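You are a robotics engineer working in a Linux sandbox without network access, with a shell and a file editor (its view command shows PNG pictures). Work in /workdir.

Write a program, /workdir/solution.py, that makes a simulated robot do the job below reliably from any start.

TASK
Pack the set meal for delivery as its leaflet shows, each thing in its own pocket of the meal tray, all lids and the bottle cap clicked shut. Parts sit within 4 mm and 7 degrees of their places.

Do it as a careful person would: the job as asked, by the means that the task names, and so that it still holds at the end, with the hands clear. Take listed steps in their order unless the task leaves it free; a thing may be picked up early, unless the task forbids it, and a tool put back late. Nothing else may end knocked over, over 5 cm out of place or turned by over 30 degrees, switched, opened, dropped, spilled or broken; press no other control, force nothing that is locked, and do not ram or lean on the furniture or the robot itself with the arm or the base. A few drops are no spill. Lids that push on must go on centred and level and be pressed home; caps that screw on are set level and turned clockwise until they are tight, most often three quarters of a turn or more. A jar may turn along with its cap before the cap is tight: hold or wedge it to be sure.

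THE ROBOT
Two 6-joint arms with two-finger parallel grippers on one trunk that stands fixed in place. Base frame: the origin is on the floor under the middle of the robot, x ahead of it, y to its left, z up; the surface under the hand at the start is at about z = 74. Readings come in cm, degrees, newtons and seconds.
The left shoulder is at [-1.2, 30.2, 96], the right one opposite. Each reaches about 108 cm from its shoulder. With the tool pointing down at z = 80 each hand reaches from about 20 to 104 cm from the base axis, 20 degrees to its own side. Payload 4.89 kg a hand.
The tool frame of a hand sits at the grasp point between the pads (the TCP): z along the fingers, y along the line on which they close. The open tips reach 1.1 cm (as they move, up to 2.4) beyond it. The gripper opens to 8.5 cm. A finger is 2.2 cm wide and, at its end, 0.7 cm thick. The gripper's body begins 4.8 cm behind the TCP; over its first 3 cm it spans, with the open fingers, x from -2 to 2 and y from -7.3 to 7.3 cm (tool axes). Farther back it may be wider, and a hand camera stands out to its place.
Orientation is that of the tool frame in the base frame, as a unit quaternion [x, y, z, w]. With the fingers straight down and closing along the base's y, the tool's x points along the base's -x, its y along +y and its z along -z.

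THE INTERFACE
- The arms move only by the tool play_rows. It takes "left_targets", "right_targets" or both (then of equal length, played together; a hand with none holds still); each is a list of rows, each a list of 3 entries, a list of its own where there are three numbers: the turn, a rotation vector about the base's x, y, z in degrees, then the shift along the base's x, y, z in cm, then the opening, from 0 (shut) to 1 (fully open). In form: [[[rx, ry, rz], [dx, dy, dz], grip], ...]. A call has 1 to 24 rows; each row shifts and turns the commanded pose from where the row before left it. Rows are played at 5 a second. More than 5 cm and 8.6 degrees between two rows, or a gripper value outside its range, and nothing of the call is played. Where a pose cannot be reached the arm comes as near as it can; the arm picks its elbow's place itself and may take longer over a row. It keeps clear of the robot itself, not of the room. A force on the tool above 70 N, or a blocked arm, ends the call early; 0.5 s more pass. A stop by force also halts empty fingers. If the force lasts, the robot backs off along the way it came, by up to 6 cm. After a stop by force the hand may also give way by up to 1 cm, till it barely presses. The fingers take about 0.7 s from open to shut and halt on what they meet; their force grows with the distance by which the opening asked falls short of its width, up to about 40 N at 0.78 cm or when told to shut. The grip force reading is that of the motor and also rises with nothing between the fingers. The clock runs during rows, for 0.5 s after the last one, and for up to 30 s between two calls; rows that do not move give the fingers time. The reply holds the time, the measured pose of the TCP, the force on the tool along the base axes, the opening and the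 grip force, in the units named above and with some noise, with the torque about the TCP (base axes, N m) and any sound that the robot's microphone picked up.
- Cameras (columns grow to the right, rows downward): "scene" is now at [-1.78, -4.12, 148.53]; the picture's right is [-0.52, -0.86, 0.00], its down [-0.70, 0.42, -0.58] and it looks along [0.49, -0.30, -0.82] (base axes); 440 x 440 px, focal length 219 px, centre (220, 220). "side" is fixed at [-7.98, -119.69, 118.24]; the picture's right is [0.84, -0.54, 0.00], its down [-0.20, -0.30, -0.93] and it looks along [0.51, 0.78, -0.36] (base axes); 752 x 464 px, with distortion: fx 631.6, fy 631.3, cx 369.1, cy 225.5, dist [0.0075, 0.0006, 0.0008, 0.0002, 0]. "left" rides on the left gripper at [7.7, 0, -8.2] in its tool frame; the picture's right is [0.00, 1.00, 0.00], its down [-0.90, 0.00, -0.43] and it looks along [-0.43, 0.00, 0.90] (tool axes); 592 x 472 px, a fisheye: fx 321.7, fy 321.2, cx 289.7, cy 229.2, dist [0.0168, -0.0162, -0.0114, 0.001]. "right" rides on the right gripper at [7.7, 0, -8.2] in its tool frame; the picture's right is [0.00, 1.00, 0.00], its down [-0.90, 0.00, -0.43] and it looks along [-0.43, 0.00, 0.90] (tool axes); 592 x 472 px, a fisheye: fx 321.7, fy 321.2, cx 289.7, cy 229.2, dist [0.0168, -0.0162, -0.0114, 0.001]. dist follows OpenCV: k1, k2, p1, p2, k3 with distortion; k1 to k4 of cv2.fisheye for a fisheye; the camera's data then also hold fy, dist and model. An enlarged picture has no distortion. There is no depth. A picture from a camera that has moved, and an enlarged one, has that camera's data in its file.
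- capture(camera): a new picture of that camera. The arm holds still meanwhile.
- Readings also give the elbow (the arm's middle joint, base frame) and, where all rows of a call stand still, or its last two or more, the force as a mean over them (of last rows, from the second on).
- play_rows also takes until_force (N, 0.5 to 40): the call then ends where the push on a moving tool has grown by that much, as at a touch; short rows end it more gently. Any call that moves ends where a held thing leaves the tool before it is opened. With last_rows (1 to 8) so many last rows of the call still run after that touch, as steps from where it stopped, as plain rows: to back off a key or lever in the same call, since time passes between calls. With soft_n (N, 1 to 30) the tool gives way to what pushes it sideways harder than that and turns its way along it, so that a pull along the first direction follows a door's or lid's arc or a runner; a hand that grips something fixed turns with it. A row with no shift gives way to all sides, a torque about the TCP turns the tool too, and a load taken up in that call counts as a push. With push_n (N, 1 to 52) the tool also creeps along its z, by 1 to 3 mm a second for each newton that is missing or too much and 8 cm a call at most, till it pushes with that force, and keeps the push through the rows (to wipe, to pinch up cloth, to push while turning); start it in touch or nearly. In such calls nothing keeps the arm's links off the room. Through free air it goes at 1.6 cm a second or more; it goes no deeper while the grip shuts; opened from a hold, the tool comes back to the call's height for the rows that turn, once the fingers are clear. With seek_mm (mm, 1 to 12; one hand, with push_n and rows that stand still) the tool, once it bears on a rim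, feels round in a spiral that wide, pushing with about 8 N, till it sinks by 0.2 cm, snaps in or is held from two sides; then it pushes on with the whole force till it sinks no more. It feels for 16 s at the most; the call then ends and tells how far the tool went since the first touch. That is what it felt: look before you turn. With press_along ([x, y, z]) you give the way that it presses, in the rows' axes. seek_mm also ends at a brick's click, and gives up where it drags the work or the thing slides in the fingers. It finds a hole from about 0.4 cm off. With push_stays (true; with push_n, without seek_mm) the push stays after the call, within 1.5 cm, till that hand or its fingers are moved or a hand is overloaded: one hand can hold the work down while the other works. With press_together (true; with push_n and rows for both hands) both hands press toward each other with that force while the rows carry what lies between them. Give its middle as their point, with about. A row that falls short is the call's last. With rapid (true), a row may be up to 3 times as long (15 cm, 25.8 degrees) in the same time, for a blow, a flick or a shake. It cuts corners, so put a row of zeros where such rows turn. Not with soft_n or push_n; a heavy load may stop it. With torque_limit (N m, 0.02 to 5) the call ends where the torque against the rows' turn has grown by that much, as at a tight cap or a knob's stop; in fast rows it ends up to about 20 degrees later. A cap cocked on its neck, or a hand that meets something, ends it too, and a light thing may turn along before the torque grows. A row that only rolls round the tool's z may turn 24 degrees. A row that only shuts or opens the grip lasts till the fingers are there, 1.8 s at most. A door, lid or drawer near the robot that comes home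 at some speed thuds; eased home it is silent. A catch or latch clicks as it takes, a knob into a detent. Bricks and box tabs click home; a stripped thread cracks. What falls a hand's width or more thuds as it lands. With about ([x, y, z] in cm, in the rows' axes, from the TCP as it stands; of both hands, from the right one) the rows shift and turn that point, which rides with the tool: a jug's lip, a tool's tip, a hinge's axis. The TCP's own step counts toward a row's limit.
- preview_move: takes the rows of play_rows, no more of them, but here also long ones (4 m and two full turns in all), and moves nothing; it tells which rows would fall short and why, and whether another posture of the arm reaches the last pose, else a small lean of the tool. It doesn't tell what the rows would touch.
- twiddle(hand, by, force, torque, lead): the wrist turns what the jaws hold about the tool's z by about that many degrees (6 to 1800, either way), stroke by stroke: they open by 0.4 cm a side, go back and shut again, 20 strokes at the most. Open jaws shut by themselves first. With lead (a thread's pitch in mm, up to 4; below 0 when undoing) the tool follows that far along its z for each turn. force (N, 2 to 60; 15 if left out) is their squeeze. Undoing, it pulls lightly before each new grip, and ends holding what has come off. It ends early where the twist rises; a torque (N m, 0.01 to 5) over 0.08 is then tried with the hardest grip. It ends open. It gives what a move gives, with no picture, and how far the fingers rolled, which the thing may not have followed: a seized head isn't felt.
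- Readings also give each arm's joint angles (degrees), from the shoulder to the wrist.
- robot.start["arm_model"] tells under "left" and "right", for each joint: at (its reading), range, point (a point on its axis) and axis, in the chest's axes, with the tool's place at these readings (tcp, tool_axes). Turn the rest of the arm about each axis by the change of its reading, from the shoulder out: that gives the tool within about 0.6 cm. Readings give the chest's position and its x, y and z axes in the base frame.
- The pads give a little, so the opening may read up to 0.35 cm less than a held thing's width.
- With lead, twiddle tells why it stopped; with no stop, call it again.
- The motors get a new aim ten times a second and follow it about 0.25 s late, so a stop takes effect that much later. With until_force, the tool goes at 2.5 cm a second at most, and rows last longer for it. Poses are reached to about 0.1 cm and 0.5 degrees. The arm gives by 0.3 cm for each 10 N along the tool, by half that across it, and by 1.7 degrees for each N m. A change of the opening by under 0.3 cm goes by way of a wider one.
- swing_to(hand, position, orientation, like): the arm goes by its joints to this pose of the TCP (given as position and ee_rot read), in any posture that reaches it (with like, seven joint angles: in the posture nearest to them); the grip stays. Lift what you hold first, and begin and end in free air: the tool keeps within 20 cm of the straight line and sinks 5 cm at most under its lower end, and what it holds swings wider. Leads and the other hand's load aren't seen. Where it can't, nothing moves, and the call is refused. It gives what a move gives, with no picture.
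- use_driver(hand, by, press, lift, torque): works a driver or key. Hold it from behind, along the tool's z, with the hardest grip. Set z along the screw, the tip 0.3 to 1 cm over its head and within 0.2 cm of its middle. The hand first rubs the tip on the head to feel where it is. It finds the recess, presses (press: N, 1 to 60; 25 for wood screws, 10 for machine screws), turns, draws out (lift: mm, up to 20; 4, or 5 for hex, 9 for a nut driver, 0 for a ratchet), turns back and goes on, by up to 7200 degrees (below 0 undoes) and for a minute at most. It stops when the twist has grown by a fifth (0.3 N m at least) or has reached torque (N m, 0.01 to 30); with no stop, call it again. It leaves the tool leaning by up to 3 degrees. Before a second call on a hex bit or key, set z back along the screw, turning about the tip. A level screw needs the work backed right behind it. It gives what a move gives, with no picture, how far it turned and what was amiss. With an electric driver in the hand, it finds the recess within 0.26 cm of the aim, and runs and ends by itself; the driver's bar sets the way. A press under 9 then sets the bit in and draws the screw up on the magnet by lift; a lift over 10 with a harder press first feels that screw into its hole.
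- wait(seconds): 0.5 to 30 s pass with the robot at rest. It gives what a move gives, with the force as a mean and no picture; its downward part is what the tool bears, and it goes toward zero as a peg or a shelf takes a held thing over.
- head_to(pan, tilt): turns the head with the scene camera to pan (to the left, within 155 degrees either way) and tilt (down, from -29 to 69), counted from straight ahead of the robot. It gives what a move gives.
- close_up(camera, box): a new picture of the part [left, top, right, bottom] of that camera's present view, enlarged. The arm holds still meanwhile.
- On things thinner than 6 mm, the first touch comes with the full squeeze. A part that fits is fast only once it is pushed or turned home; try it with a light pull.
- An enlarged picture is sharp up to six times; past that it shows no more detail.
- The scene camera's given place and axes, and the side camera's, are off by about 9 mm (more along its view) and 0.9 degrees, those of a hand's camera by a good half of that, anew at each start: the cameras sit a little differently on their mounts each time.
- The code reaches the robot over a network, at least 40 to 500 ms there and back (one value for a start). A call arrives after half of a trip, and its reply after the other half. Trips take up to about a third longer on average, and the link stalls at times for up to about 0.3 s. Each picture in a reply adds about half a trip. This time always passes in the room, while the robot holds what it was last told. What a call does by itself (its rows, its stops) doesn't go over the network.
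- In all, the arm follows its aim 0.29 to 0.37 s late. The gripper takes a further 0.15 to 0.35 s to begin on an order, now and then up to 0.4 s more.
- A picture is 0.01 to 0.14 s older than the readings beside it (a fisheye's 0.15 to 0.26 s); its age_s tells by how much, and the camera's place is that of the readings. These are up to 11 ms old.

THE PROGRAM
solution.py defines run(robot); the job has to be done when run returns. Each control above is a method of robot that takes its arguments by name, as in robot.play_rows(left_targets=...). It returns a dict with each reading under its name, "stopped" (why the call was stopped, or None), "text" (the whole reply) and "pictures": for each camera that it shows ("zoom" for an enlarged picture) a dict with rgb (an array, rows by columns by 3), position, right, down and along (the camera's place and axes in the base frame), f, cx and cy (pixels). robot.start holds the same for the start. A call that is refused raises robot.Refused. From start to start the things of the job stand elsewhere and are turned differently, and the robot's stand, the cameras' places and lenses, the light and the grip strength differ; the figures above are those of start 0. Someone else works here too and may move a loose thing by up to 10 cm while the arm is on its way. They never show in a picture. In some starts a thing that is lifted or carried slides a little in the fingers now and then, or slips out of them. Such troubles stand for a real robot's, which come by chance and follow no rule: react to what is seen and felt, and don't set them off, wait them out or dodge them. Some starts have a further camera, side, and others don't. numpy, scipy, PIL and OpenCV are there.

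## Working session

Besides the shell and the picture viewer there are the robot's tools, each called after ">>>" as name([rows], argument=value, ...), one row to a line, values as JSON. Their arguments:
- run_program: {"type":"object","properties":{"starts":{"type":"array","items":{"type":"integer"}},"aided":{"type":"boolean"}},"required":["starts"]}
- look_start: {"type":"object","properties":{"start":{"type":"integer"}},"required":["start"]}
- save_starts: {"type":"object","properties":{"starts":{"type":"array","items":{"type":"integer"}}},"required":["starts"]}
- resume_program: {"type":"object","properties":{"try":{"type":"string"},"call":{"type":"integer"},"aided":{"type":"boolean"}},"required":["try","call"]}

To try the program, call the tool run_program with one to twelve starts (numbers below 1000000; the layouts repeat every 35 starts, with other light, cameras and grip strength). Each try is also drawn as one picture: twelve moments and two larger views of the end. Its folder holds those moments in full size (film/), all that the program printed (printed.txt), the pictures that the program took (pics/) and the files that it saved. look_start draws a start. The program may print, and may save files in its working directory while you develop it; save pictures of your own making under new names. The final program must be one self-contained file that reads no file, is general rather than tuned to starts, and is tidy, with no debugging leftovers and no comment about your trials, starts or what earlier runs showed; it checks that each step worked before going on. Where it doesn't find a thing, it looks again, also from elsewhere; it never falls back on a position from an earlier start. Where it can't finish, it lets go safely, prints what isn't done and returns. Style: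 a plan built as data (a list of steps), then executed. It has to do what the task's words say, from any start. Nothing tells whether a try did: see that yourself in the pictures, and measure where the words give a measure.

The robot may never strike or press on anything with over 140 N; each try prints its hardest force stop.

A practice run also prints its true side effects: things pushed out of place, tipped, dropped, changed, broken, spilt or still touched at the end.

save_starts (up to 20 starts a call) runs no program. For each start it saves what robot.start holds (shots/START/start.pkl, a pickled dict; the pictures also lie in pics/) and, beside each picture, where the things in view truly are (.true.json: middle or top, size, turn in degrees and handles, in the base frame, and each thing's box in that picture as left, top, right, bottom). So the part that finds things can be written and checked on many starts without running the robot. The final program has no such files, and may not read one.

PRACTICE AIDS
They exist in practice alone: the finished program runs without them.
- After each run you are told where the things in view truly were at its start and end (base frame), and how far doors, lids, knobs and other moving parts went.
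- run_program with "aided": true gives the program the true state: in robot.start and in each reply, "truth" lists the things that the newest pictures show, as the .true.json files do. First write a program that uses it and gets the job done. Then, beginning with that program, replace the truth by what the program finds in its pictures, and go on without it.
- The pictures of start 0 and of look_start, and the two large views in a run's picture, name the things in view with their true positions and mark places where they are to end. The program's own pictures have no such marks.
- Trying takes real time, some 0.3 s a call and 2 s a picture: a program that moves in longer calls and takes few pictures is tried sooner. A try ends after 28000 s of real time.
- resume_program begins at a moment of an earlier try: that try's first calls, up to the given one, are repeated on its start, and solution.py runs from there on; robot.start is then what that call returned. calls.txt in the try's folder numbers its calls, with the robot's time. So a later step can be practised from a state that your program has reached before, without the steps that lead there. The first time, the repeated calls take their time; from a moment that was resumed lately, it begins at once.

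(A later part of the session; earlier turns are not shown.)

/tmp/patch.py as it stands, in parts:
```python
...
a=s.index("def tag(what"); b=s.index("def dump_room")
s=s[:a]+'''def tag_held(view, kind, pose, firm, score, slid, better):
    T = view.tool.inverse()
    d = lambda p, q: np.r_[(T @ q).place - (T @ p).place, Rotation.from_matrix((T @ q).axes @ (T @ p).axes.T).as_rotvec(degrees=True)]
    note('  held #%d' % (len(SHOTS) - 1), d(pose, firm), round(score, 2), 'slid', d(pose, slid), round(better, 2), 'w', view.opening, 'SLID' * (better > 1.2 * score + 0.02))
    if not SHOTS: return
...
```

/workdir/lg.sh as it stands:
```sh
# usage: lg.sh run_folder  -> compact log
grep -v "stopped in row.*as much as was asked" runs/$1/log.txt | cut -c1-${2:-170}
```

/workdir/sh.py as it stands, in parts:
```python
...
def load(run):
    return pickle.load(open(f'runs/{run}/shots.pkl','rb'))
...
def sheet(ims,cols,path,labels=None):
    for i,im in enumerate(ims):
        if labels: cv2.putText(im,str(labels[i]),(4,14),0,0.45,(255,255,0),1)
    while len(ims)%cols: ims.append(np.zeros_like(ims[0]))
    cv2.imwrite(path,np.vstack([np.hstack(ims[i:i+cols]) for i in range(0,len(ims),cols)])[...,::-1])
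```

```bash
cd /workdir; sh lg.sh 014_start16 200 | sed -n '95,290p'
```

```text
  held #48 [-0.02 -0.02  0.    0.    0.    0.  ] 0.38 slid [ 0.02 -0.01 -0.07  0.   -0.08 -0.  ] 0.47 w 5.65 
      truth held [-0.04  0.05 -0.04] tilt 0
  below #48 [77.77 -8.93] [-0.02  0.02] 0.0 fit 0.54 | truth [0.03 0.03]  tilt 0 z 74.4
  tray [-0.02  0.05] 0.07 0.8 167
  hover [-0.03  0.04  1.06] yaw 0.25 F [0.  0.2 0.5] T [-0.02, -0.02, 0.0] clicks 4
     > 401.7  ['heard: snap']
  lowered [ 0.03  0.03 -0.04] yaw 0.14 F [-0.5  0.9  7.3] T [-0.02, 0.07, -0.03] clicks 5
  placed #49 [77.74 -8.88] [-0.04  0.01] -0.0 fit 0.43 | truth [ 0.06 -0.02]  tilt 0 z 77.4
== rice into its pocket  right lean 0 turn -180 [0.   0.   3.85] cost 1.12 t 405.6
  pick #50 [ 86.37 -15.85] [-0.02  0.01] -1.2 fit 0.6 | truth [-0.17 -0.05] 0.2 tilt 0 z 74.0
  gripped 5.23 5.2 [-0.06 -0.05  0.24] [ 0.    0.03 -0.05]
     > 431.7 stopped in row 8 (right hand): the held thing left the tool []
!! the rice slipped out of the fingers [73.71 -6.56 86.09]
spotted [('cutlery', [102.9, -11.1], 0.93), ('yoghurt', [61.6, 45.6], 0.92), ('omelette', [90.4, -30.9], 0.87), ('cap', [83.1, -39.1], 0.86), ('roll', [73.1, -31.4], 0.83), ('soy', [57.1, 27.9], 0.78)
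== rice into its pocket  right lean 0 turn -180 [0.   0.   3.85] cost 1.11 t 451.6
  pick #54 [ 84.84 -15.99] [ 0.38 -0.68] 1.14 fit 0.48 | truth [ 0.36 -0.71] -0.1 tilt 0 z 74.0
  gripped 5.19 5.2 [ 0.1   0.21 -0.06] [ 0.04  0.   -0.05]
  held #55 [ 0.15  0.14 -0.    0.    0.    0.24] 0.42 slid [-0.71  0.13 -0.07 -0.    0.91 -0.18] 0.66 w 5.19 SLID
      truth held [-0.74 -0.02  0.03] tilt 0
  tray [0.22 0.13] 0.13 0.93 97
  held #56 [-0.01 -0.02  0.   -0.   -0.   -0.15] 0.64 slid [-0.08 -0.01  0.02  0.   -0.62 -0.01] 0.66 w 5.19 
      truth held [-0.03 -0.13  0.03] tilt 0
  tray [-0.01  0.01] -0.02 0.94 87
  hover [-0.01 -0.05  1.46] yaw 0.08 F [-0.3  1.  -1.4] T [0.02, 0.02, 0.03] clicks 5
  lowered [ 0.09 -0.03  0.12] yaw 0.18 F [ 0.2 -0.7 -0.3] T [0.02, 0.05, 0.01] clicks 5
  placed #57 [63.51  5.79] [ 0.07 -0.05] 0.04 fit 0.65 | truth [-0.11  0.01] -0.0 tilt 0 z 74.4
== omelette into its pocket  right lean 0 turn -180 [0.   0.   3.85] cost 1.06 t 483.3
  pick #58 [ 90.48 -30.97] [ 0.09 -0.11] -1.24 fit 0.57 | truth [-0.18 -0.03] -0.8 tilt 0 z 74.0
  gripped 5.21 5.2 [ 0.02 -0.12  0.35] [ 0.   -0.   -0.04]
  held #59 [-0.1  -0.06 -0.    0.    0.   -0.12] 0.35 slid [ 0.19 -0.05 -0.13 -0.    2.39 -0.03] 0.4 w 5.21 
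      truth held [ 0.12  0.02 -0.43] tilt 1
  tray [-0.05 -0.07] -0.01 0.97 172
  hover [-0.04  0.01  1.46] yaw -0.02 F [ 0.3  0.2 -1.1] T [-0.04, 0.0, 0.0] clicks 5
  lowered [ 0.   -0.04 -0.38] yaw -0.12 F [ 0.  -0.8  1.3] T [0.02, 0.13, -0.05] clicks 5
  placed #60 [71.62 -2.28] [0.04 0.16] 0.07 fit 0.65 | truth [-0.12 -0.02] -0.0 tilt 0 z 74.4
== tub lid onto rice  right lean 0 turn -180 [0.   0.   2.06] cost 1.01 t 513.9
  pick #61 [ 79.93 -24.07] [0.04 0.04] 1.79 fit 0.41 
  gripped 5.87 5.88 [ 0.02  0.12 -0.1 ] [ 0.07 -0.08  0.03]
  held #62 [ 0.05  0.14 -0.   -0.   -0.   -0.4 ] 0.36 slid [ 0.1   0.12 -0.06 -0.    0.76 -0.58] 0.42 w 5.87 
  below #62 [63.5  5.8] [0.11 0.03] 0.08 fit 0.43 | truth [-0.1 -0. ] -0.0 tilt 0 z 74.4
  tray [0.09 0.06] 0.01 0.92 117
  hover [-0.    0.02  1.02] yaw 0.08 F [-0.4  0.3  0. ] T [0.0, 0.02, -0.01] clicks 5
     > 534.4 stopped in row 7 (right hand): touch ['heard: snap']
  lowered [-0.    0.03 -0.02] yaw 0.08 F [-0.1  0.4  1.7] T [-0.04, 0.01, 0.01] clicks 6
  placed #63 [63.53  5.83] [ 0.05 -0.  ] 0.27 fit 0.38 
== tub lid onto omelette  right lean 22 turn 0 [-0.82  0.    2.34] cost 3.49 t 537.5
  pick #64 [100.46 -26.2 ] [ 0.07 -0.09] 2.19 fit 0.27 
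  gripped 5.94 5.88 [0.1  0.2  0.08] [-0.03 -0.05 -0.15]
  held #65 [ 0.    0.1   0.   -0.05 -0.    0.13] 0.31 slid [-0.54  0.1  -0.2  -0.03  0.54  0.07] 0.39 w 5.94 
  below #65 [71.64 -2.3 ] [-0.04  0.08] -0.07 fit 0.29 | truth [-0.14 -0.  ] 0.1 tilt 0 z 74.4
  tray [ 0.01 -0.06] 0.04 0.98 253
  hover [-0.03  0.    1.15] yaw -0.08 F [ 0.1  1.5 -0.2] T [0.0, 0.0, -0.02] clicks 6
  lowered [-0.02  0.    0.69] yaw 0.01 F [-0.2 -0.5  0.7] T [-0.01, -0.03, -0.02] clicks 6
  held #66 [-0.18  0.01 -0.07 -0.05 -0.    0.12] 0.43 slid [ 0.68  0.04  0.3   0.04  2.42 -0.08] 0.4 w 5.94 
  below #66 [71.64 -2.26] [-0.04  0.18] -0.37 fit 0.32 | truth [-0.14 -0.04] 0.4 tilt 0 z 74.4
  tray [0.01 0.04] 0.04 0.99 254
  hover [-0.02 -0.02  1.03] yaw 0.14 F [ 0.6  0.3 -0.3] T [0.02, 0.02, 0.01] clicks 6
     > 569.2 stopped in row 7 (right hand): touch ['heard: snap']
  lowered [ 0.01 -0.02  0.07] yaw -0.01 F [-0.8 -0.7 -0.2] T [-0.03, 0.02, -0.04] clicks 7
  placed #67 [71.28 -1.85] [-0.42  0.54] -0.2 fit 0.27 
== roll into its pocket  right lean 0 turn -180 [0.   0.   3.75] cost 1.04 t 572.5
  pick #68 [ 73.06 -31.06] [-0.09  0.3 ] -0.78 fit 0.6 | truth [-0.26  0.06] -0.5 tilt 0 z 74.0
  gripped 3.97 4.0 [-0.02  0.23 -0.04] [0.03 0.   0.02]
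  held #69 [ 0.26  0.17 -0.   -0.    0.   -0.42] 0.62 slid [ 0.26  0.16  0.02 -0.    0.15 -0.41] 0.63 w 3.97 
      truth held [ 0.14 -0.01 -0.03] tilt 0
  tray [-0.05  0.06] -0.1 0.95 40
  hover [ 0.01 -0.03  1.48] yaw -0.07 F [-0.3  0.7 -1.9] T [0.01, 0.0, -0.04] clicks 7
  lowered [ 0.1  -0.04  0.04] yaw -0.07 F [-0.6  1.3 -1.3] T [-0.03, 0.01, 0.0] clicks 7
  placed #70 [60.34 -0.59] [ 0.43 -0.38] -0.37 fit 0.45 | truth [-0.34  0.19] -0.6 tilt 0 z 74.4
== yoghurt into its pocket  left lean 0 turn 20 [0.   0.   5.47] cost 0.57 t 594.5
  pick #71 [61.75 45.67] [0.11 0.03] 0.0 fit 0.63 | truth [0.05 0.03]  tilt 0 z 74.0
  gripped 3.77 3.8 [ 0.12 -0.01  0.21] [-0.04 -0.01 -0.02]
     > 616.9 stopped in row 14 (left hand): the held thing left the tool []
!! the yoghurt slipped out of the fingers [61.19 27.33 87.73]
spotted [('cutlery', [102.9, -11.1], 0.93), ('cap', [83.1, -39.1], 0.86), ('soy', [57.1, 27.9], 0.78), ('seaweed', [87.4, -42.4], 0.6), ('yoghurt', [60.7, 35.8], 0.92)] lacking []
== yoghurt into its pocket  left lean 0 turn 10 [0.   0.   5.47] cost 0.56 t 630.1
  pick #75 [60.81 35.73] [ 0.12 -0.1 ] 0.0 fit 0.62 | truth [-0.01 -0.03]  tilt 0 z 74.0
  gripped 3.78 3.8 [-0.07  0.02  0.18] [-0.05  0.03 -0.12]
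  held #76 [-0.   -0.02  0.    0.    0.    0.  ] 0.65 slid [ 0.   -0.02  0.03  0.    0.49 -0.  ] 0.72 w 3.78 
      truth held [ 0.04 -0.01  0.03] tilt 0
  tray [-0.15 -0.13] -0.15 0.66 110
  hover [0.04 0.02 1.45] yaw -0.21 F [-0.5 -0.5 -0.8] T [0.02, -0.01, 0.01] clicks 7
  lowered [ 0.05 -0.01 -0.01] yaw -0.21 F [-1.7  1.2  6.9] T [0.13, 0.09, 0.01] clicks 7
  placed #77 [67.34 -7.92] [ 0.04 -0.01] 0.0 fit 0.59 | truth [-0.04  0.02]  tilt 0 z 74.4
== soy into its pocket  left lean 0 turn 0 [0.   0.   3.98] cost 0.54 t 660.9
  pick #78 [56.96 28.07] [-0.19  0.18] 0.0 fit 0.39 | truth [0.14 0.03]  tilt 0 z 74.0
  gripped 2.41 2.4 [-0.01 -0.25  0.02] [-0.03 -0.   -0.09]
  held #79 [-0.   -0.03 -0.    0.    0.    0.  ] 0.35 slid [ -0.87  -0.02   0.01   0.   -10.23   0.  ] 0.42 w 2.41 
      truth held [-0.11  0.04  0.03] tilt 0
  tray [-0.04  0.02] -0.0 0.67 73
  hover [-0.01  0.04  1.51] yaw -0.19 F [-0.5  0.   0.1] T [0.01, 0.01, -0.04] clicks 7
  lowered [ 0.02  0.02 -0.02] yaw -0.19 F [-2.3  2.   9.3] T [0.0, 0.1, 0.0] clicks 7
  placed #80 [ 70.67 -11.23] [ 0.09 -0.01] 0.0 fit 0.44 | truth [0.03 0.03]  tilt 0 z 74.4
== seaweed into its pocket  right lean 0 turn 0 [0.   0.   4.39] cost 0.93 t 683.8
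  pick #81 [ 87.3  -42.44] [-0.1  -0.08] 3.68 fit 0.61 | truth [-0.1  -0.06] -0.7 tilt 0 z 74.0
  gripped 2.21 2.2 [ 0.24  0.17 -0.06] [ 0.01 -0.03 -0.05]
  held #82 [ 0.19 -0.17  0.    0.    0.   -0.72] 0.35 slid [ 1.7  -0.2  -1.29  0.09 32.8  -1.7 ] 0.58 w 2.21 SLID
      truth held [0.08 0.04 0.54] tilt 1
  tray [0.15 0.02] 0.09 0.98 100
  set down at [ 83.1 -34.1] 0.0
!! the seaweed cannot be put in place as it is held
== seaweed into its pocket  right lean 0 turn 0 [0.   0.   4.39] cost 0.85 t 717.0
  pick #83 [ 83.01 -33.7 ] [-0.09  0.4 ] -4.83 fit 0.29 
  gripped 2.21 2.2 [ 0.04 -0.05  0.28] [-0.05  0.03 -0.03]
  held #84 [-0.29 -0.   -0.    0.    0.   -1.55] 0.24 slid [-1.53 -0.01  0.21 -0.    1.94 -2.28] 0.45 w 2.21 SLID
      truth held [-3.07  0.11 -0.02] tilt 0
  tray [ 0.01 -0.  ] -0.01 1.0 101
  held #85 [ 0.33 -0.02 -0.01 -0.    0.   -0.02] 0.4 slid [-1.4  -0.01 -0.75 -0.02 -3.74 -0.32] 0.62 w 2.21 SLID
      truth held [-1.47  0.12 -0.17] tilt 2
  tray [0.01 0.  ] 0.03 0.99 99
  held #86 [-0.09 -0.07 -0.    0.02  0.   -0.52] 0.55 slid [-0.14 -0.07  0.01  0.02 -1.41 -0.64] 0.53 w 2.21 
      truth held [-0.25  0.12  0.49] tilt 2
  tray [0.   0.03] 0.01 1.0 91
  hover [0.06 0.01 1.63] yaw 0.17 F [ 0.6  0.7 16.7] T [0.32, -0.07, 0.02] clicks 7
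  lowered [ 0.   -0.13  1.64] yaw 0.28 F [0.3 0.5 2.8] T [0.09, -0.14, 0.01] clicks 7
     > 748.3 stopped in row 2 (right hand): it sank and bears again, or is held from two sides ['the right tool went since the first touch: [-0.14, -0.33, -1.24]']
  sought [-0.17 -0.47  0.4 ] yaw 0.90 F [-0.99 -0.59  8.27] T [-0.02, -0.01, -0.01] clicks 7
  pressed [-0.15 -0.47  0.4 ] yaw 0.90 F [0.  0.8 2.1] T [0.05, -0.03, 0.01] clicks 7
  held #87 [-0.46  0.06 -0.01 -0.    0.    0.07] 0.59 slid [-0.19  0.05 -0.08 -0.01  6.59  0.26] 0.64 w 2.21 
      truth held [-0.11  0.14 -0.02] tilt 11
  tray [0.02 0.03] 0.1 1.0 90
  hover [-0.05  0.02  1.51] yaw -0.26 F [0.3 0.1 0.1] T [-0.03, 0.0, 0.01] clicks 7
  lowered [-0.07 -0.02  0.42] yaw -0.15 F [0.8 0.1 1.9] T [0.01, -0.03, 0.03] clicks 7
  pressed [0.02 0.01 0.43] yaw -0.15 F [-1.2 -0.3  1.2] T [0.07, -0.03, 0.02] clicks 7
  held #88 [ 0.04 -0.09  0.   -0.05  0.01  1.41] 0.67 slid [ 0.05 -0.09 -0.08  0.06  5.4   0.96] 0.48 w 2.21 
      truth held [0.4  0.02 0.02] tilt 10
  tray [ 0.04 -0.02] 0.04 1.0 88
  hover [0.01 0.04 1.5 ] yaw 0.14 F [ 0.6 -0.9 -0.7] T [-0.05, -0.01, -0.01] clicks 7
  lowered [ 0.02 -0.    0.46] yaw 0.25 F [-1.4 -1.1  2.1] T [0.11, -0.09, 0.02] clicks 7
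  pressed [0.05 0.02 0.46] yaw 0.25 F [-0.9 -1.9  2.9] T [0.08, -0.05, -0.04] clicks 7
  held #89 [-0.07  0.04 -0.    0.04  0.   -0.99] 0.6 slid [ 0.14  0.04 -0.07  0.    4.71 -1.11] 0.61 w 2.21 
      truth held [ 0.34  0.17 -0.1 ] tilt 13
  tray [-0.02 -0.01] 0.05 1.0 90
  hover [0.03 0.01 1.43] yaw 0.21 F [0.6 0.1 0.3] T [-0.02, 0.04, -0.05] clicks 7
  lowered [0.08 0.01 0.46] yaw 0.21 F [-0.7 -0.7  1.7] T [-0.03, -0.03, 0.01] clicks 7
  pressed [0.08 0.01 0.46] yaw 0.21 F [-0.3  0.9  2.2] T [0.0, -0.05, 0.0] clicks 7
  held #90 [-0.01  0.03 -0.    0.01  0.   -0.25] 0.6 slid [ 0.26  0.02 -0.06 -0.05  6.86  0.26] 0.66 w 2.21 
      truth held [ 0.45  0.11 -0.05] tilt 14
  tray [-0.    0.02] -0.05 1.0 90
  hover [ 0.02 -0.05  1.49] yaw -0.00 F [ 0.5  0.5 -1.2] T [0.01, 0.0, -0.03] clicks 7
  lowered [ 0.02 -0.06  0.43] yaw -0.00 F [0.5 0.7 1.5] T [-0.03, -0.03, 0.01] clicks 7
  pressed [ 0.01 -0.06  0.43] yaw -0.00 F [-0.4  1.1  1.2] T [-0.01, -0.06, 0.02] clicks 7
  set down at [ 77.1 -22.1] 0.0
!! the seaweed would not go home
== seaweed into its pocket  right lean 0 turn 0 [0.   0.   4.39] cost 0.82 t 795.6
  pick #91 [ 77.33 -21.95] [0.23 0.15] -2.49 fit 0.55 | truth [-0.13 -0.05] 0.5 tilt 0 z 74.0
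  gripped 2.21 2.2 [0.   0.05 0.08] [ 0.01 -0.02 -0.12]
  held #92 [ 0.   -0.14  0.    0.01 -0.01 -2.38] 0.68 slid [-0.05 -0.13  0.01  0.05 -1.72 -2.01] 0.71 w 2.21 
      truth held [0.15 0.04 0.  ] tilt 0
  tray [ 0.03 -0.02] 0.01 1.0 101
  hover [-0.    0.03  1.51] yaw 0.12 F [-0.5 -0.8  0.5] T [0.0, -0.02, 0.04] clicks 7
  lowered [-0.   -0.04 -0.03] yaw 0.12 F [-2.3 -0.1 10.9] T [-0.08, 0.04, 0.0] clicks 7
  placed #93 [ 73.41 -14.48] [0.   0.07] -1.83 fit 0.6 | truth [-0.21 -0.12] -0.3 tilt 0 z 74.4
== cap onto soy  right lean 0 turn -10 [0.  0.  2.6] cost 0.80 t 816.9
  pick #94 [ 83.21 -39.04] [0.06 0.07] 0.0 fit 0.61 
  gripped 1.75 1.75 [0.05 0.22 0.45] [ 0.11 -0.02 -0.08]
  held #95 [-0.    0.05  0.    0.    0.    0.  ] 0.47 slid [ 0.01  0.05 -0.01 -0.    0.26 -0.  ] 0.47 w 1.75 
  below #95 [ 70.93 -11.15] [0.07 0.01] 0.0 fit 0.44 | truth [-0.13 -0.05]  tilt 0 z 74.4
  tray [-0.01  0.02] 0.13 0.71 82
  hover [-0.03  0.    1.39] yaw -0.12 F [-0.2 -0.8  0.2] T [-0.02, -0.03, -0.01] clicks 7
     > 833.4 stopped in row 8 (right hand): touch ['heard: snap']
  lowered [0.02 0.04 0.02] yaw -0.01 F [0.6 0.3 1.6] T [-0.02, 0.01, -0.01] clicks 8
  placed #96 [ 70.88 -11.06] [0.01 0.08] 0.0 fit 0.53 
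== cutlery into its pocket RELAY right lean 48 turn -204 [-0.89  0.4   3.71] cost 8.38 t 836.4
  pick #97 [102.9  -11.05] [0.   0.07] 1.02 fit 0.78 | truth [-0.1   0.05] -0.0 tilt 0 z 74.0
  gripped 2.45 2.4 [-0.12  0.22  1.55] [ 0.07 -0.08 -0.13]
  set down at [ 93.1 -10.1] 30.0
     > 852.2 stopped in row 8 (right hand): the held thing left the tool []
!! the cutlery slipped out of the fingers [ 95.34 -11.14  86.06]
spotted [('cutlery', [100.3, -10.1], 0.95)] lacking []
== cutlery into its pocket  right lean 30 turn -180 [-0.6   0.    3.91] cost 5.02 t 885.2
  pick #101 [100.37 -10.25] [ 0.03 -0.11] -0.04 fit 0.66 | truth [-0.07 -0.05] 0.0 tilt 0 z 74.0
  gripped 2.4 2.4 [-0.03 -0.04  0.06] [ 0.11 -0.04 -0.02]
  held #102 [-0.14  0.13 -0.08 -0.05  0.    0.08] 0.65 slid [-0.09  0.14 -0.24 -0.   -0.93  0.  ] 0.66 w 2.4 
      truth held [-0.06 -0.   -0.08] tilt 0
  tray [0.05 0.07] -0.14 0.99 71
  hover [0.02 0.02 1.52] yaw -0.24 F [-1.   0.7 -0.1] T [0.0, -0.02, -0.01] clicks 8
  lowered [ 0.07 -0.01 -0.04] yaw -0.24 F [0.7 0.7 0.2] T [-0.02, -0.01, 0.02] clicks 8
  placed #103 [59.57 -6.66] [0.13 0.04] -0.15 fit 0.73 | truth [-0.17 -0.04] 0.1 tilt 0 z 74.4
real 1747 s cpu 41 s, 104 pictures, 396 calls
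```

```bash
cd /workdir; ls runs/014_start1 runs/014_start1/film; tail -8 runs/014_start1/calls.txt | cut -c1-400; echo; grep -n "43[0-9]\.[0-9]\|42[0-9]\.[0-9]" runs/014_start16/calls.txt | cut -c1-300
```

```text
runs/014_start1:
calls.txt
film
film.png
log.txt
pics
printed.txt
shots.pkl
solution.py

runs/014_start1/film:
00_0s.png
01_34s.png
02_55s.png
03_81s.png
04_107s.png
05_127s.png
06_182s.png
07_213s.png
08_265s.png
09_331s.png
10_396s.png
11_468s.png
243 457.8 s capture
244 458.9 s play_rows
245 459.8 s play_rows
246 462.0 s play_rows
247 462.9 s play_rows
248 465.0 s play_rows
249 466.9 s play_rows
250 468.1 s play_rows

212:212 420.2 s play_rows
213:213 422.1 s play_rows
214:214 422.2 s capture
215:215 423.2 s play_rows
216:216 425.5 s play_rows
217:217 426.4 s play_rows
218:218 428.4 s play_rows
219:219 429.5 s play_rows
220:220 431.7 s play_rows
221:221 436.7 s play_rows
222:222 438.6 s play_rows
223:223 438.7 s capture
```

View /workdir/runs/014_start9/film.png

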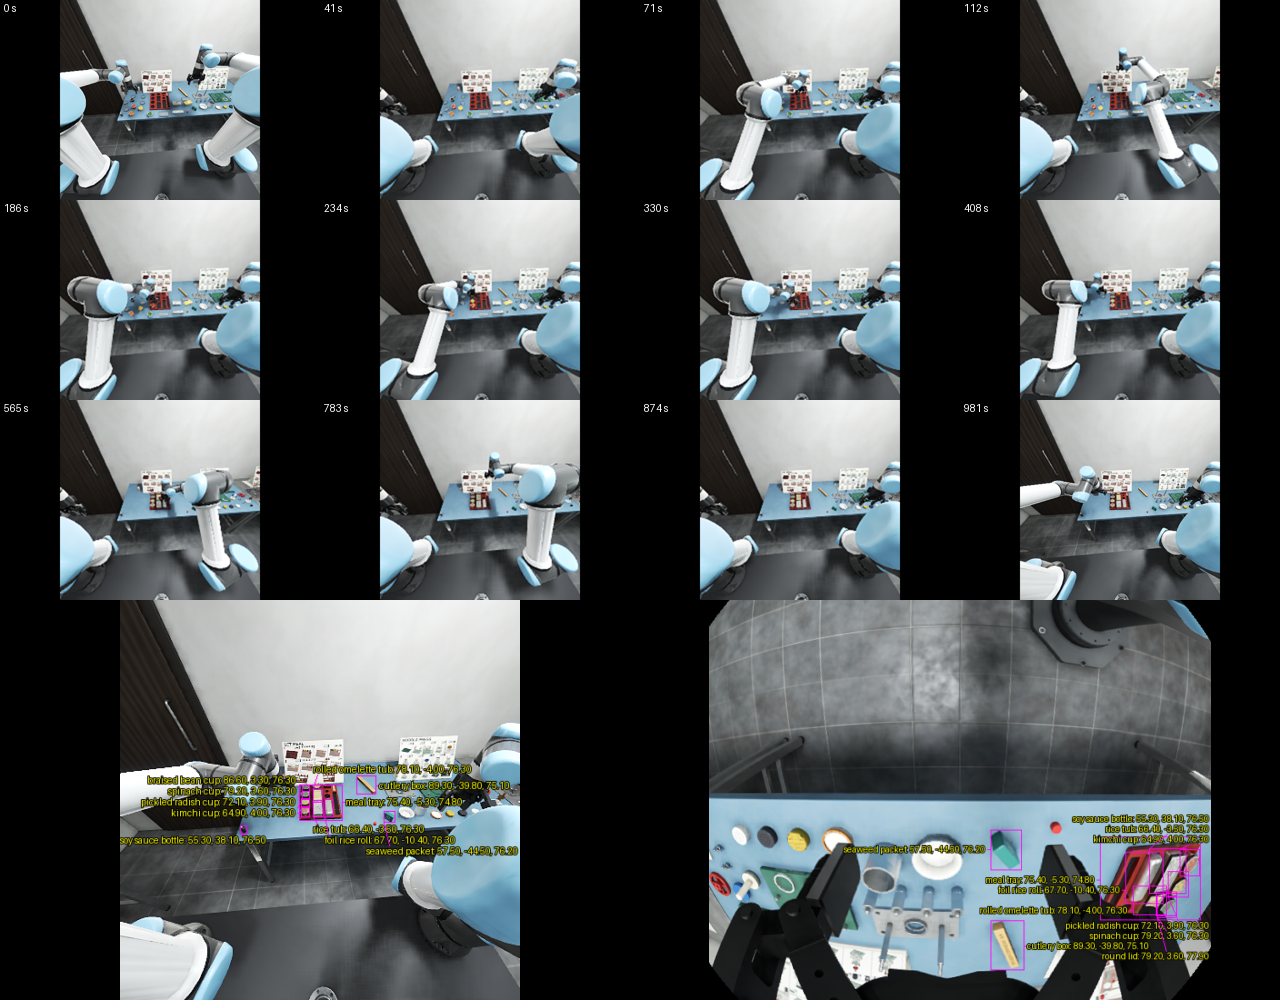

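```bash
cd /workdir; cat sh.py; sh lg.sh 014_start9 200 | sed -n '148,160p'; sh lg.sh 014_start1 200 | sed -n '116,122p'; cat runs/014_start1/printed.txt | tail -5 | cut -c1-300; ls runs/014_start9/pics | wc -l
```

```text
"""load shots of a run; helpers"""
import pickle, numpy as np, cv2, sys
from core import *
def load(run):
    return pickle.load(open(f'runs/{run}/shots.pkl','rb'))
def mk(s, mount=None, cast=None):
    pic=dict(s['pic']); pic['rgb']=cv2.imdecode(s['jpg'],1)
    return View({'pictures':{s['hand']:pic}}, s['hand'], Pose(s['place'],s['axes']), s['width'], s['mount'] if mount is None else mount, s['cast'] if cast is None else cast)
def thing(d): return Thing(KINDS[d['kind']], d['xy'], d['yaw'], d['foot'], d['score'])
def crop(v, pts, size=420, pad=14, draw=(), box=None):
    px=v.project(pts); lo=px.min(0)-pad; hi=px.max(0)+pad
    lo=np.maximum(lo,0); hi=np.minimum(hi,[591,471])
    if box is not None: lo,hi=np.array(box[:2],float),np.array(box[2:],float)
    if np.isscalar(size): size=(size,size)
    k=min(size[0]/(hi-lo)[0], size[1]/(hi-lo)[1]); c=(lo+hi)/2
    M=np.array([[k,0,size[0]/2-k*c[0]],[0,k,size[1]/2-k*c[1]]])
    im=cv2.warpAffine(np.ascontiguousarray(v.picture['rgb']),M,tuple(size),flags=cv2.INTER_CUBIC)
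    for p,col in draw:
        for q in v.project(p)*k+M[:,2]:
            if np.all(np.abs(q)<5000): cv2.circle(im,tuple(np.round(q*16).astype(int)),14,col,-1,cv2.LINE_AA,4)
    return im
def ringpts(kind,pose,step=0.4):
    return np.vstack([pose.carry(lift3(outline(r.length,r.width,r.corner,step)[0],r.z)) for r in kind.rings])
def sheet(ims,cols,path,labels=None):
    for i,im in enumerate(ims):
        if labels: cv2.putText(im,str(labels[i]),(4,14),0,0.45,(255,255,0),1)
    while len(ims)%cols: ims.append(np.zeros_like(ims[0]))
    cv2.imwrite(path,np.vstack([np.hstack(ims[i:i+cols]) for i in range(0,len(ims),cols)])[...,::-1])
  lowered [0.13 0.08 0.32] yaw 0.14 F [-0.7 -0.4 -1.1] T [0.01, 0.01, -0.01] clicks 7
  pressed [0.25 0.08 0.1 ] yaw 0.14 F [ 3.8 -1.6 -0.2] T [-0.02, 0.02, 0.0] clicks 7
  placed #65 [ 67.95 -10.48] [0.03 0.12] 0.0 fit 0.53 | truth [-0.25  0.08] -0.2 tilt 0 z 74.4
== yoghurt into its pocket  left lean -15 turn 0 [-0.29  0.    5.68] cost 2.32 t 574.5
  pick #66 [100.1   24.52] [0.01 0.  ] 0.0 fit 0.57 | truth [-0.1  -0.02]  tilt 0 z 74.0
  gripped 3.83 3.8 [-0.16  0.08  0.12] [ 0.04 -0.02  0.03]
     > 599.6 stopped in row 7 (left hand): the held thing left the tool []
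!! the yoghurt slipped out of the fingers [91.45 18.24 88.04]
spotted [('cutlery', [89.3, -39.7], 0.93), ('cap', [54.1, -35.7], 0.89), ('seaweed', [57.3, -44.5], 0.59), ('soy', [55.3, 38.0], 0.57)] lacking ['yoghurt']
spotted [('cutlery', [89.3, -39.7], 0.93), ('cap', [54.1, -35.7], 0.89), ('seaweed', [57.3, -44.5], 0.59), ('soy', [55.3, 38.0], 0.57)] lacking ['yoghurt']
!! the yoghurt is not in sight
spotted [('cutlery', [89.3, -39.7], 0.93), ('cap', [54.1, -35.7], 0.89), ('seaweed', [57.3, -44.5], 0.59), ('soy', [55.3, 38.0], 0.57)] lacking ['yoghurt']
!! the yoghurt is not in sight
== omelette into its pocket  right lean 0 turn 0 [0.   0.   3.85] cost 0.71 t 453.7
  pick #58 [ 45.41 -21.99] [0.06 0.1 ] -0.46 fit 0.72 | truth [-0.01 -0.11] 0.5 tilt 0 z 74.0
  gripped 5.22 5.2 [-0.39 -0.19  1.4 ] [-0.05  0.05 -0.04]
!! the omelette slipped out of the fingers [ 45.43 -21.92  80.17]
     > 468.1 stopped in row 3 (right hand): the held thing left the tool []
Traceback (most recent call last):
  File "solution.py", line 1583, in carry_out
  File "solution.py", line 986, in follow
    raise Trouble(f"the {self.hand} arm did not get through ({stopped})")
<run_path>.Trouble: the right arm did not get through (stopped in row 3 (right hand): the held thing left the tool; the commanded pose is now the measured one)

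real 996 s cpu 28 s, 59 pictures, 191 calls troubles 2
298
```

```bash
cd /workdir; cat > t_show.py <<'E'
import sys; from sh import *
d=load(sys.argv[1]); idx=[int(i) for i in sys.argv[2].split(',')]; cols=int(sys.argv[3]) if len(sys.argv)>3 else 2
k=float(sys.argv[4]) if len(sys.argv)>4 else 1
ims=[cv2.resize(cv2.imdecode(d['shots'][i]['jpg'],1),None,fx=k,fy=k,interpolation=cv2.INTER_AREA) for i in idx]
sheet(ims,cols,'/tmp/a.png',idx)
for i in idx:
    s=d['shots'][i]; print(i,s['hand'],s['t'],s['place'],[ (t['name'],t['centre'],t['tilt'],t['yaw']) for t in s['truth'] or [] if len(sys.argv)>5 and sys.argv[5] in t['name']])
E
OPENBLAS_NUM_THREADS=1 python t_show.py 014_start9 66,67,68,69 2 1 yog; ls runs/014_start9/pics | sed -n '130,142p'
```

```text
66 left 589.2 [99.88 24.84 85.78] [('yoghurt drink', [100.0, 24.5, 77.7], 0, -21.0)]
67 left 609.1 [ 95.53  13.8  104.08] [('yoghurt drink', [103.0, 19.6, 75.9], 90, 34.0)]
68 left 619.9 [ 79.46  13.72 104.02] [('yoghurt drink', [103.0, 19.6, 75.9], 90, 34.0)]
69 right 636.4 [ 87.51   5.64 104.02] [('yoghurt drink', [103.0, 19.6, 75.9], 90, 34.0)]
308_right.png
315_right.json
315_right.png
322_right.json
322_right.png
324_right.json
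324_right.png
330_right.json
330_right.png
341_right.json
341_right.png
346_left.json
346_left.png
```

View /tmp/a.png

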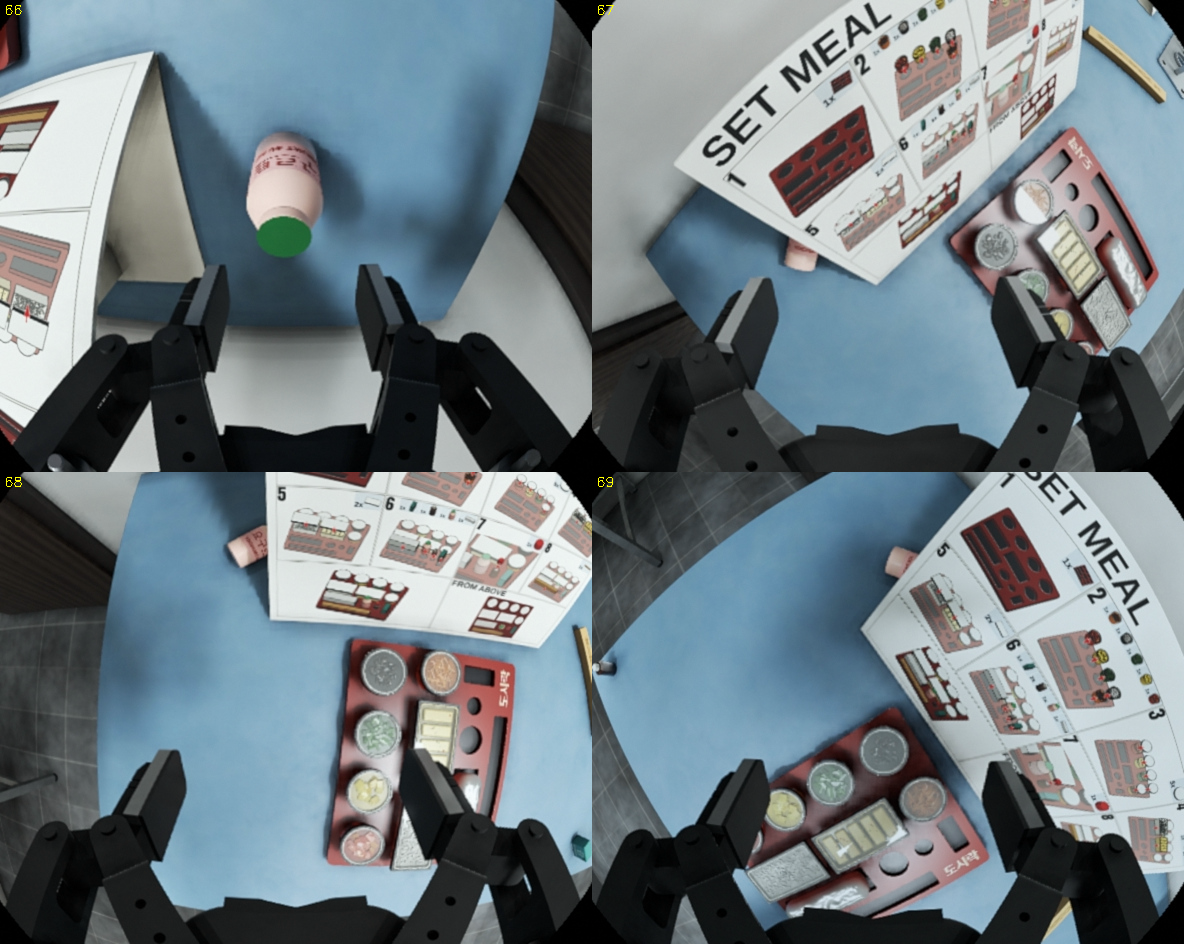

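```bash
cd /workdir; sh lg.sh 014_start19 180 | sed -n '90,98p' | cut -c1-900; sh lg.sh 014_start19 900 | grep spotted | cut -c1-900; for s in 4 9 11 19; do echo "== $s"; awk '/^== tub lid/{p=1} /^== roll/{p=0} p' runs/014_start$s/log.txt | grep -v "tray \|truth held" | cut -c1-150; done
```

```text
  lowered [ 0.01  0.   -0.03] yaw -0.20 F [-2.3 -0.4 10.3] T [-0.05, 0.07, -0.02] clicks 4
  placed #46 [80.89 -9.74] [0.03 0.12] 0.0 fit 0.41 | truth [0.11 0.04]  tilt 0 z 77.4
== cup lid onto carrot  left lean 0 turn 0 [0.  0.  2.1] cost 1.13 t 424.9
  pick #47 [66.27 31.61] [0.75 0.53] 0.0 fit 0.03 
!! the cup lid was not where it had been
spotted [('cutlery', [105.3, -20.4], 0.94), ('rice', [85.3, -22.4], 0.89), ('cap', [60.3, -27.2], 0.88), ('omelette', [90.0, -37.7], 0.86), ('yoghurt', [51.3, 34.3], 0.86), ('roll'
== cup lid onto carrot  left lean 0 turn 10 [0.  0.  2.1] cost 1.14 t 457.8
  pick #51 [67.25 40.79] [-0.02  0.45] 0.0 fit 0.44 | truth [-0.05 -0.09]  tilt 0 z 74.0
  gripped 5.64 5.7 [-0.08 -0.01 -0.08] [-0.1  -0.13 -0.06]
spotted [('cutlery', [105.3, -20.4], 0.94), ('radish', [37.8, -3.4], 0.9), ('rice', [85.3, -22.4], 0.89), ('beans', [37.5, 10.8], 0.89), ('cap', [60.3, -27.2], 0.88), ('kimchi', [51.3, 9.8], 0.87), ('omelette', [90.0, -37.7], 0.86), ('yoghurt', [51.3, 34.3], 0.86), ('spinach', [52.3, -18.9], 0.84), ('roll', [78.3, -40.9], 0.8), ('cup lid', [55.0, 26.8], 0.78), ('cup lid', [62.3, 17.8], 0.78), ('cup lid', [65.5, 31.1], 0.77), ('tub lid', [97.5, -32.9], 0.77), ('tub lid', [80.0, -28.7], 0.76), ('cup lid', [27.8, 8.6], 0.75), ('cup lid', [38.8, 21.6], 0.75), ('soy', [41.3, 2.1], 0.73), ('carrot', [30.0, -0.7], np.float64(0.7)), ('seaweed', [87.0, -47.2], 0.69)] lacking []
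spotted [('cutlery', [105.3, -20.4], 0.94), ('rice', [85.3, -22.4], 0.89), ('cap', [60.3, -27.2], 0.88), ('omelette', [90.0, -37.7], 0.86), ('yoghurt', [51.3, 34.3], 0.86), ('roll', [78.3, -40.9], 0.8), ('tub lid', [97.5, -32.9], 0.77), ('tub lid', [80.0, -28.7], 0.76), ('soy', [41.3, 2.1], 0.73), ('seaweed', [87.0, -47.2], 0.69), ('cup lid', [67.3, 40.3], 0.77)] lacking []
== 4
== tub lid onto rice  right lean 8 turn 0 [0.13 0.   2.2 ] cost 1.48 t 511.1
  pick #57 [ 74.87 -44.14] [-0.05  0.03] -0.16 fit 0.55 
  gripped 5.92 5.88 [ 0.07 -0.08  0.14] [ 0.03 -0.03  0.  ]
  held #58 [ 0.02 -0.03  0.   -0.14  0.    0.95] 0.28 slid [ 0.16 -0.    0.09  0.05  3.62 -0.13] 0.5 w 5.87 SLID
  below #58 [76.26  4.68] [ 0.15 -0.1 ] -0.12 fit 0.42 | truth [0.04 0.12] -0.1 tilt 0 z 74.4
  hover [0.05 0.   1.03] yaw -0.14 F [ 1.3 -0.5  0. ] T [0.0, 0.03, 0.02] clicks 5
     > 531.9 stopped in row 6 (right hand): touch ['heard: snap']
  lowered [-0.09  0.12  0.08] yaw 0.02 F [-0.9 -1.   0.8] T [0.04, 0.0, 0.01] clicks 6
  placed #59 [76.15  4.44] [ 0.01 -0.3 ] -0.34 fit 0.51 
== tub lid onto omelette  right lean 8 turn -180 [-0.13 -0.    2.2 ] cost 1.76 t 534.9
  pick #60 [ 65.84 -29.85] [-0.09  0.07] 1.13 fit 0.49 
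  gripped 5.88 5.88 [-0.03 -0.08 -0.08] [ 0.03  0.02 -0.06]
  held #61 [ 0.07  0.04  0.01  0.1  -0.   -0.67] 0.41 slid [ 0.27  0.02  0.1   0.01  1.91 -0.19] 0.62 w 5.88 SLID
  below #61 [75.25 -6.81] [0.07 0.02] 0.17 fit 0.4 | truth [0.05 0.11] -0.4 tilt 0 z 74.4
  hover [ 0.01 -0.01  1.02] yaw 0.15 F [ 0.2 -0.2 -0.7] T [0.03, 0.02, 0.01] clicks 6
     > 561.8 stopped in row 7 (right hand): touch ['heard: snap']
  lowered [ 0.01 -0.02  0.01] yaw 0.07 F [-1.4  0.2  0.4] T [-0.05, 0.06, -0.02] clicks 7
  placed #62 [75.28 -6.83] [ 0.15 -0.01] 0.17 fit 0.59 
== 9
== tub lid onto rice  right lean 0 turn 0 [0.   0.   2.06] cost 0.75 t 491.0
  pick #57 [53.53 -8.2 ] [-0.05  0.04] 1.82 fit 0.43 
  gripped 5.89 5.88 [-0.12 -0.17  0.33] [ 0.13 -0.03 -0.02]
  held #58 [ 0.01 -0.1   0.    0.   -0.   -0.12] 0.49 slid [-0.01 -0.1  -0.   -0.    0.22 -0.09] 0.5 w 5.89 
  below #58 [66.35 -3.75] [ 0.06 -0.03] -0.22 fit 0.42 | truth [0.15 0.05] 0.1 tilt 0 z 74.4
  hover [0.05 0.05 1.05] yaw 0.20 F [ 0.2 -0.8  0.5] T [-0.01, -0.01, 0.02] clicks 5
     > 515.8 stopped in row 7 (right hand): touch ['heard: snap']
  lowered [-0.03  0.04 -0.  ] yaw 0.20 F [-0.2 -0.5  1.2] T [0.01, 0.1, -0.02] clicks 6
  placed #59 [66.37 -3.7 ] [0.03 0.06] 0.2 fit 0.44 
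== tub lid onto omelette  right lean 0 turn -180 [0.   0.   2.06] cost 1.09 t 519.5
  pick #60 [ 74.89 -40.23] [0.05 0.01] 0.51 fit 0.42 
  gripped 5.89 5.88 [ 0.02 -0.11  0.22] [-0.01 -0.1  -0.07]
  held #61 [ 0.14 -0.1   0.    0.    0.   -0.07] 0.44 slid [ 0.15 -0.11 -0.02 -0.    0.21 -0.08] 0.44 w 5.89 
  below #61 [78.   -4.19] [0.07 0.  ] 0.03 fit 0.41 | truth [0.1  0.09] 0.1 tilt 0 z 74.4
  hover [-0.03  0.04  1.03] yaw -0.08 F [0.8 0.  0. ] T [0.02, 0.01, 0.0] clicks 6
     > 541.3 stopped in row 7 (right hand): touch ['heard: snap']
  lowered [ 0.06  0.03 -0.03] yaw -0.08 F [1.  0.  0.3] T [0.0, 0.06, 0.04] clicks 7
  placed #62 [78.05 -4.16] [ 0.1  -0.03] -0.35 fit 0.43 
== 11
== tub lid onto rice  right lean 0 turn -180 [0.   0.   2.06] cost 0.99 t 489.6
  pick #56 [ 80.79 -23.37] [-0.14  0.22] -0.41 fit 0.43 
  gripped 5.86 5.88 [0.3  0.07 0.12] [ 0.1  -0.08 -0.06]
  held #57 [ 0.01  0.16 -0.   -0.   -0.   -0.34] 0.4 slid [ 0.02  0.15 -0.05 -0.   -0.05 -0.32] 0.41 w 5.86 
  below #57 [63.66  7.88] [ 0.1  -0.03] 0.12 fit 0.51 | truth [-0.06 -0.08] -0.5 tilt 0 z 74.4
  hover [-0.04  0.04  1.14] yaw -0.15 F [ 0.3 -0.2 -0.7] T [0.01, 0.0, -0.01] clicks 5
     > 508.8 stopped in row 7 (right hand): touch ['heard: snap']
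  lowered [ 0.    0.05 -0.01] yaw -0.15 F [ 0.5 -0.5  1.4] T [-0.01, 0.09, 0.07] clicks 6
  placed #58 [63.3   8.18] [-0.35  0.25] 0.17 fit 0.39 
== tub lid onto omelette RELAY right lean 40 turn 0 [ 1.61 -0.    2.32] cost 4.87 t 512.0
  pick #59 [101.54 -24.31] [0.11 0.28] -0.83 fit 0.26 
  gripped 5.94 5.88 [-0.11  0.06  0.07] [0.06 0.06 0.03]
  set down at [100.4 -23.3] 30.0
== tub lid onto omelette  right lean 15 turn -180 [-0.24  0.    2.28] cost 2.35 t 543.2
  pick #60 [100.78 -23.  ] [0.38 0.3 ] 0.03 fit 0.33 
  gripped 5.93 5.88 [ 0.   -0.1   0.04] [-0.02  0.01 -0.04]
  held #61 [-0.36  0.15 -0.09  0.03  0.   -0.1 ] 0.39 slid [ 0.65  0.15  0.16  0.03  0.34 -0.11] 0.36 w 5.93 
  below #61 [72.27  0.21] [-0.03  0.  ] 0.19 fit 0.4 | truth [-0.17 -0.11] -0.4 tilt 0 z 74.4
  hover [-0.   -0.02  1.07] yaw -0.10 F [0.1 0.6 0.2] T [-0.02, -0.01, 0.01] clicks 6
     > 562.3 stopped in row 7 (right hand): touch ['heard: snap']
  lowered [ 0.03 -0.    0.02] yaw -0.08 F [-0.4 -0.8  0.9] T [-0.13, -0.03, -0.02] clicks 7
  placed #62 [71.62  0.79] [-0.69  0.61] 0.24 fit 0.31 
== 19
== tub lid onto rice  right lean 0 turn -180 [0.   0.   2.06] cost 1.06 t 562.1
  pick #60 [ 80.07 -28.59] [0.05 0.08] 0.35 fit 0.42 
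  gripped 5.87 5.88 [-0.02  0.07  0.02] [-0.01  0.06 -0.12]
  held #61 [-0.01 -0.13  0.    0.    0.   -0.03] 0.39 slid [ 0.01 -0.13 -0.01  0.    0.56 -0.15] 0.45 w 5.87 
  below #61 [61.43 -1.15] [-0.03  0.06] 0.29 fit 0.47 | truth [0.17 0.05] -0.4 tilt 0 z 74.4
  hover [-0.02  0.03  1.16] yaw -0.04 F [ 0.   0.6 -0.7] T [-0.04, -0.02, 0.01] clicks 5
     > 582.3 stopped in row 7 (right hand): touch ['heard: snap']
  lowered [ 0.01  0.   -0.02] yaw -0.04 F [0.7 0.3 0.9] T [-0.03, -0.01, 0.0] clicks 6
  placed #62 [62.32 -1.96] [ 0.81 -0.76] 0.07 fit 0.34 
== tub lid onto omelette  right lean -8 turn -180 [0.13 0.   2.2 ] cost 1.83 t 585.5
  pick #63 [ 97.46 -33.23] [-0.06 -0.32] -2.32 fit 0.4 
  gripped 5.89 5.88 [0.05 0.01 0.21] [ 0.01  0.01 -0.1 ]
  held #64 [-0.07 -0.14  0.01 -0.02  0.   -0.18] 0.39 slid [-0.04 -0.13  0.01 -0.04  0.61 -0.26] 0.44 w 5.89 
  below #64 [69.64 -9.4 ] [-0.1  -0.03] -0.06 fit 0.46 | truth [0.16 0.1 ] -0.2 tilt 0 z 74.4
  hover [-0.04  0.03  1.01] yaw -0.17 F [-0.4  0.1 -0.2] T [-0.01, 0.0, 0.02] clicks 6
     > 606.9 stopped in row 7 (right hand): touch ['heard: snap']
  lowered [-0.01  0.1   0.02] yaw 0.05 F [ 0.6 -0.1  0.8] T [0.07, 0.06, 0.01] clicks 7
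  placed #65 [69.13 -8.75] [-0.54  0.61] -0.08 fit 0.35 
```

```bash
cd /workdir; cat t2.py; OPENBLAS_NUM_THREADS=1 python t2.py 014_start16 81,82,83,84,85,86,87,92 320 4
```

```text
from sh import *
run=sys.argv[1]; idx=[int(a) for a in sys.argv[2].split(',')]; size=int(sys.argv[3]) if len(sys.argv)>3 else 420; cols=int(sys.argv[4]) if len(sys.argv)>4 else 3
S=load(run)['shots']
ims=[];lab=[]
for i in idx:
    v=mk(S[i])
    for t in S[i]['tags']:
        if t[0]=='held':
            k=KINDS[t[1]]; p=Pose(*t[3])
        else:
            th=thing(t[2]); k=th.kind; p=th.pose
        ims.append(crop(v,p.carry(k.corners()),size,draw=[(ringpts(k,p),(0,255,0))])); lab.append(f'{i} {t[0]} {k.name}')
sheet(ims,cols,'/tmp/a.png',lab)
```

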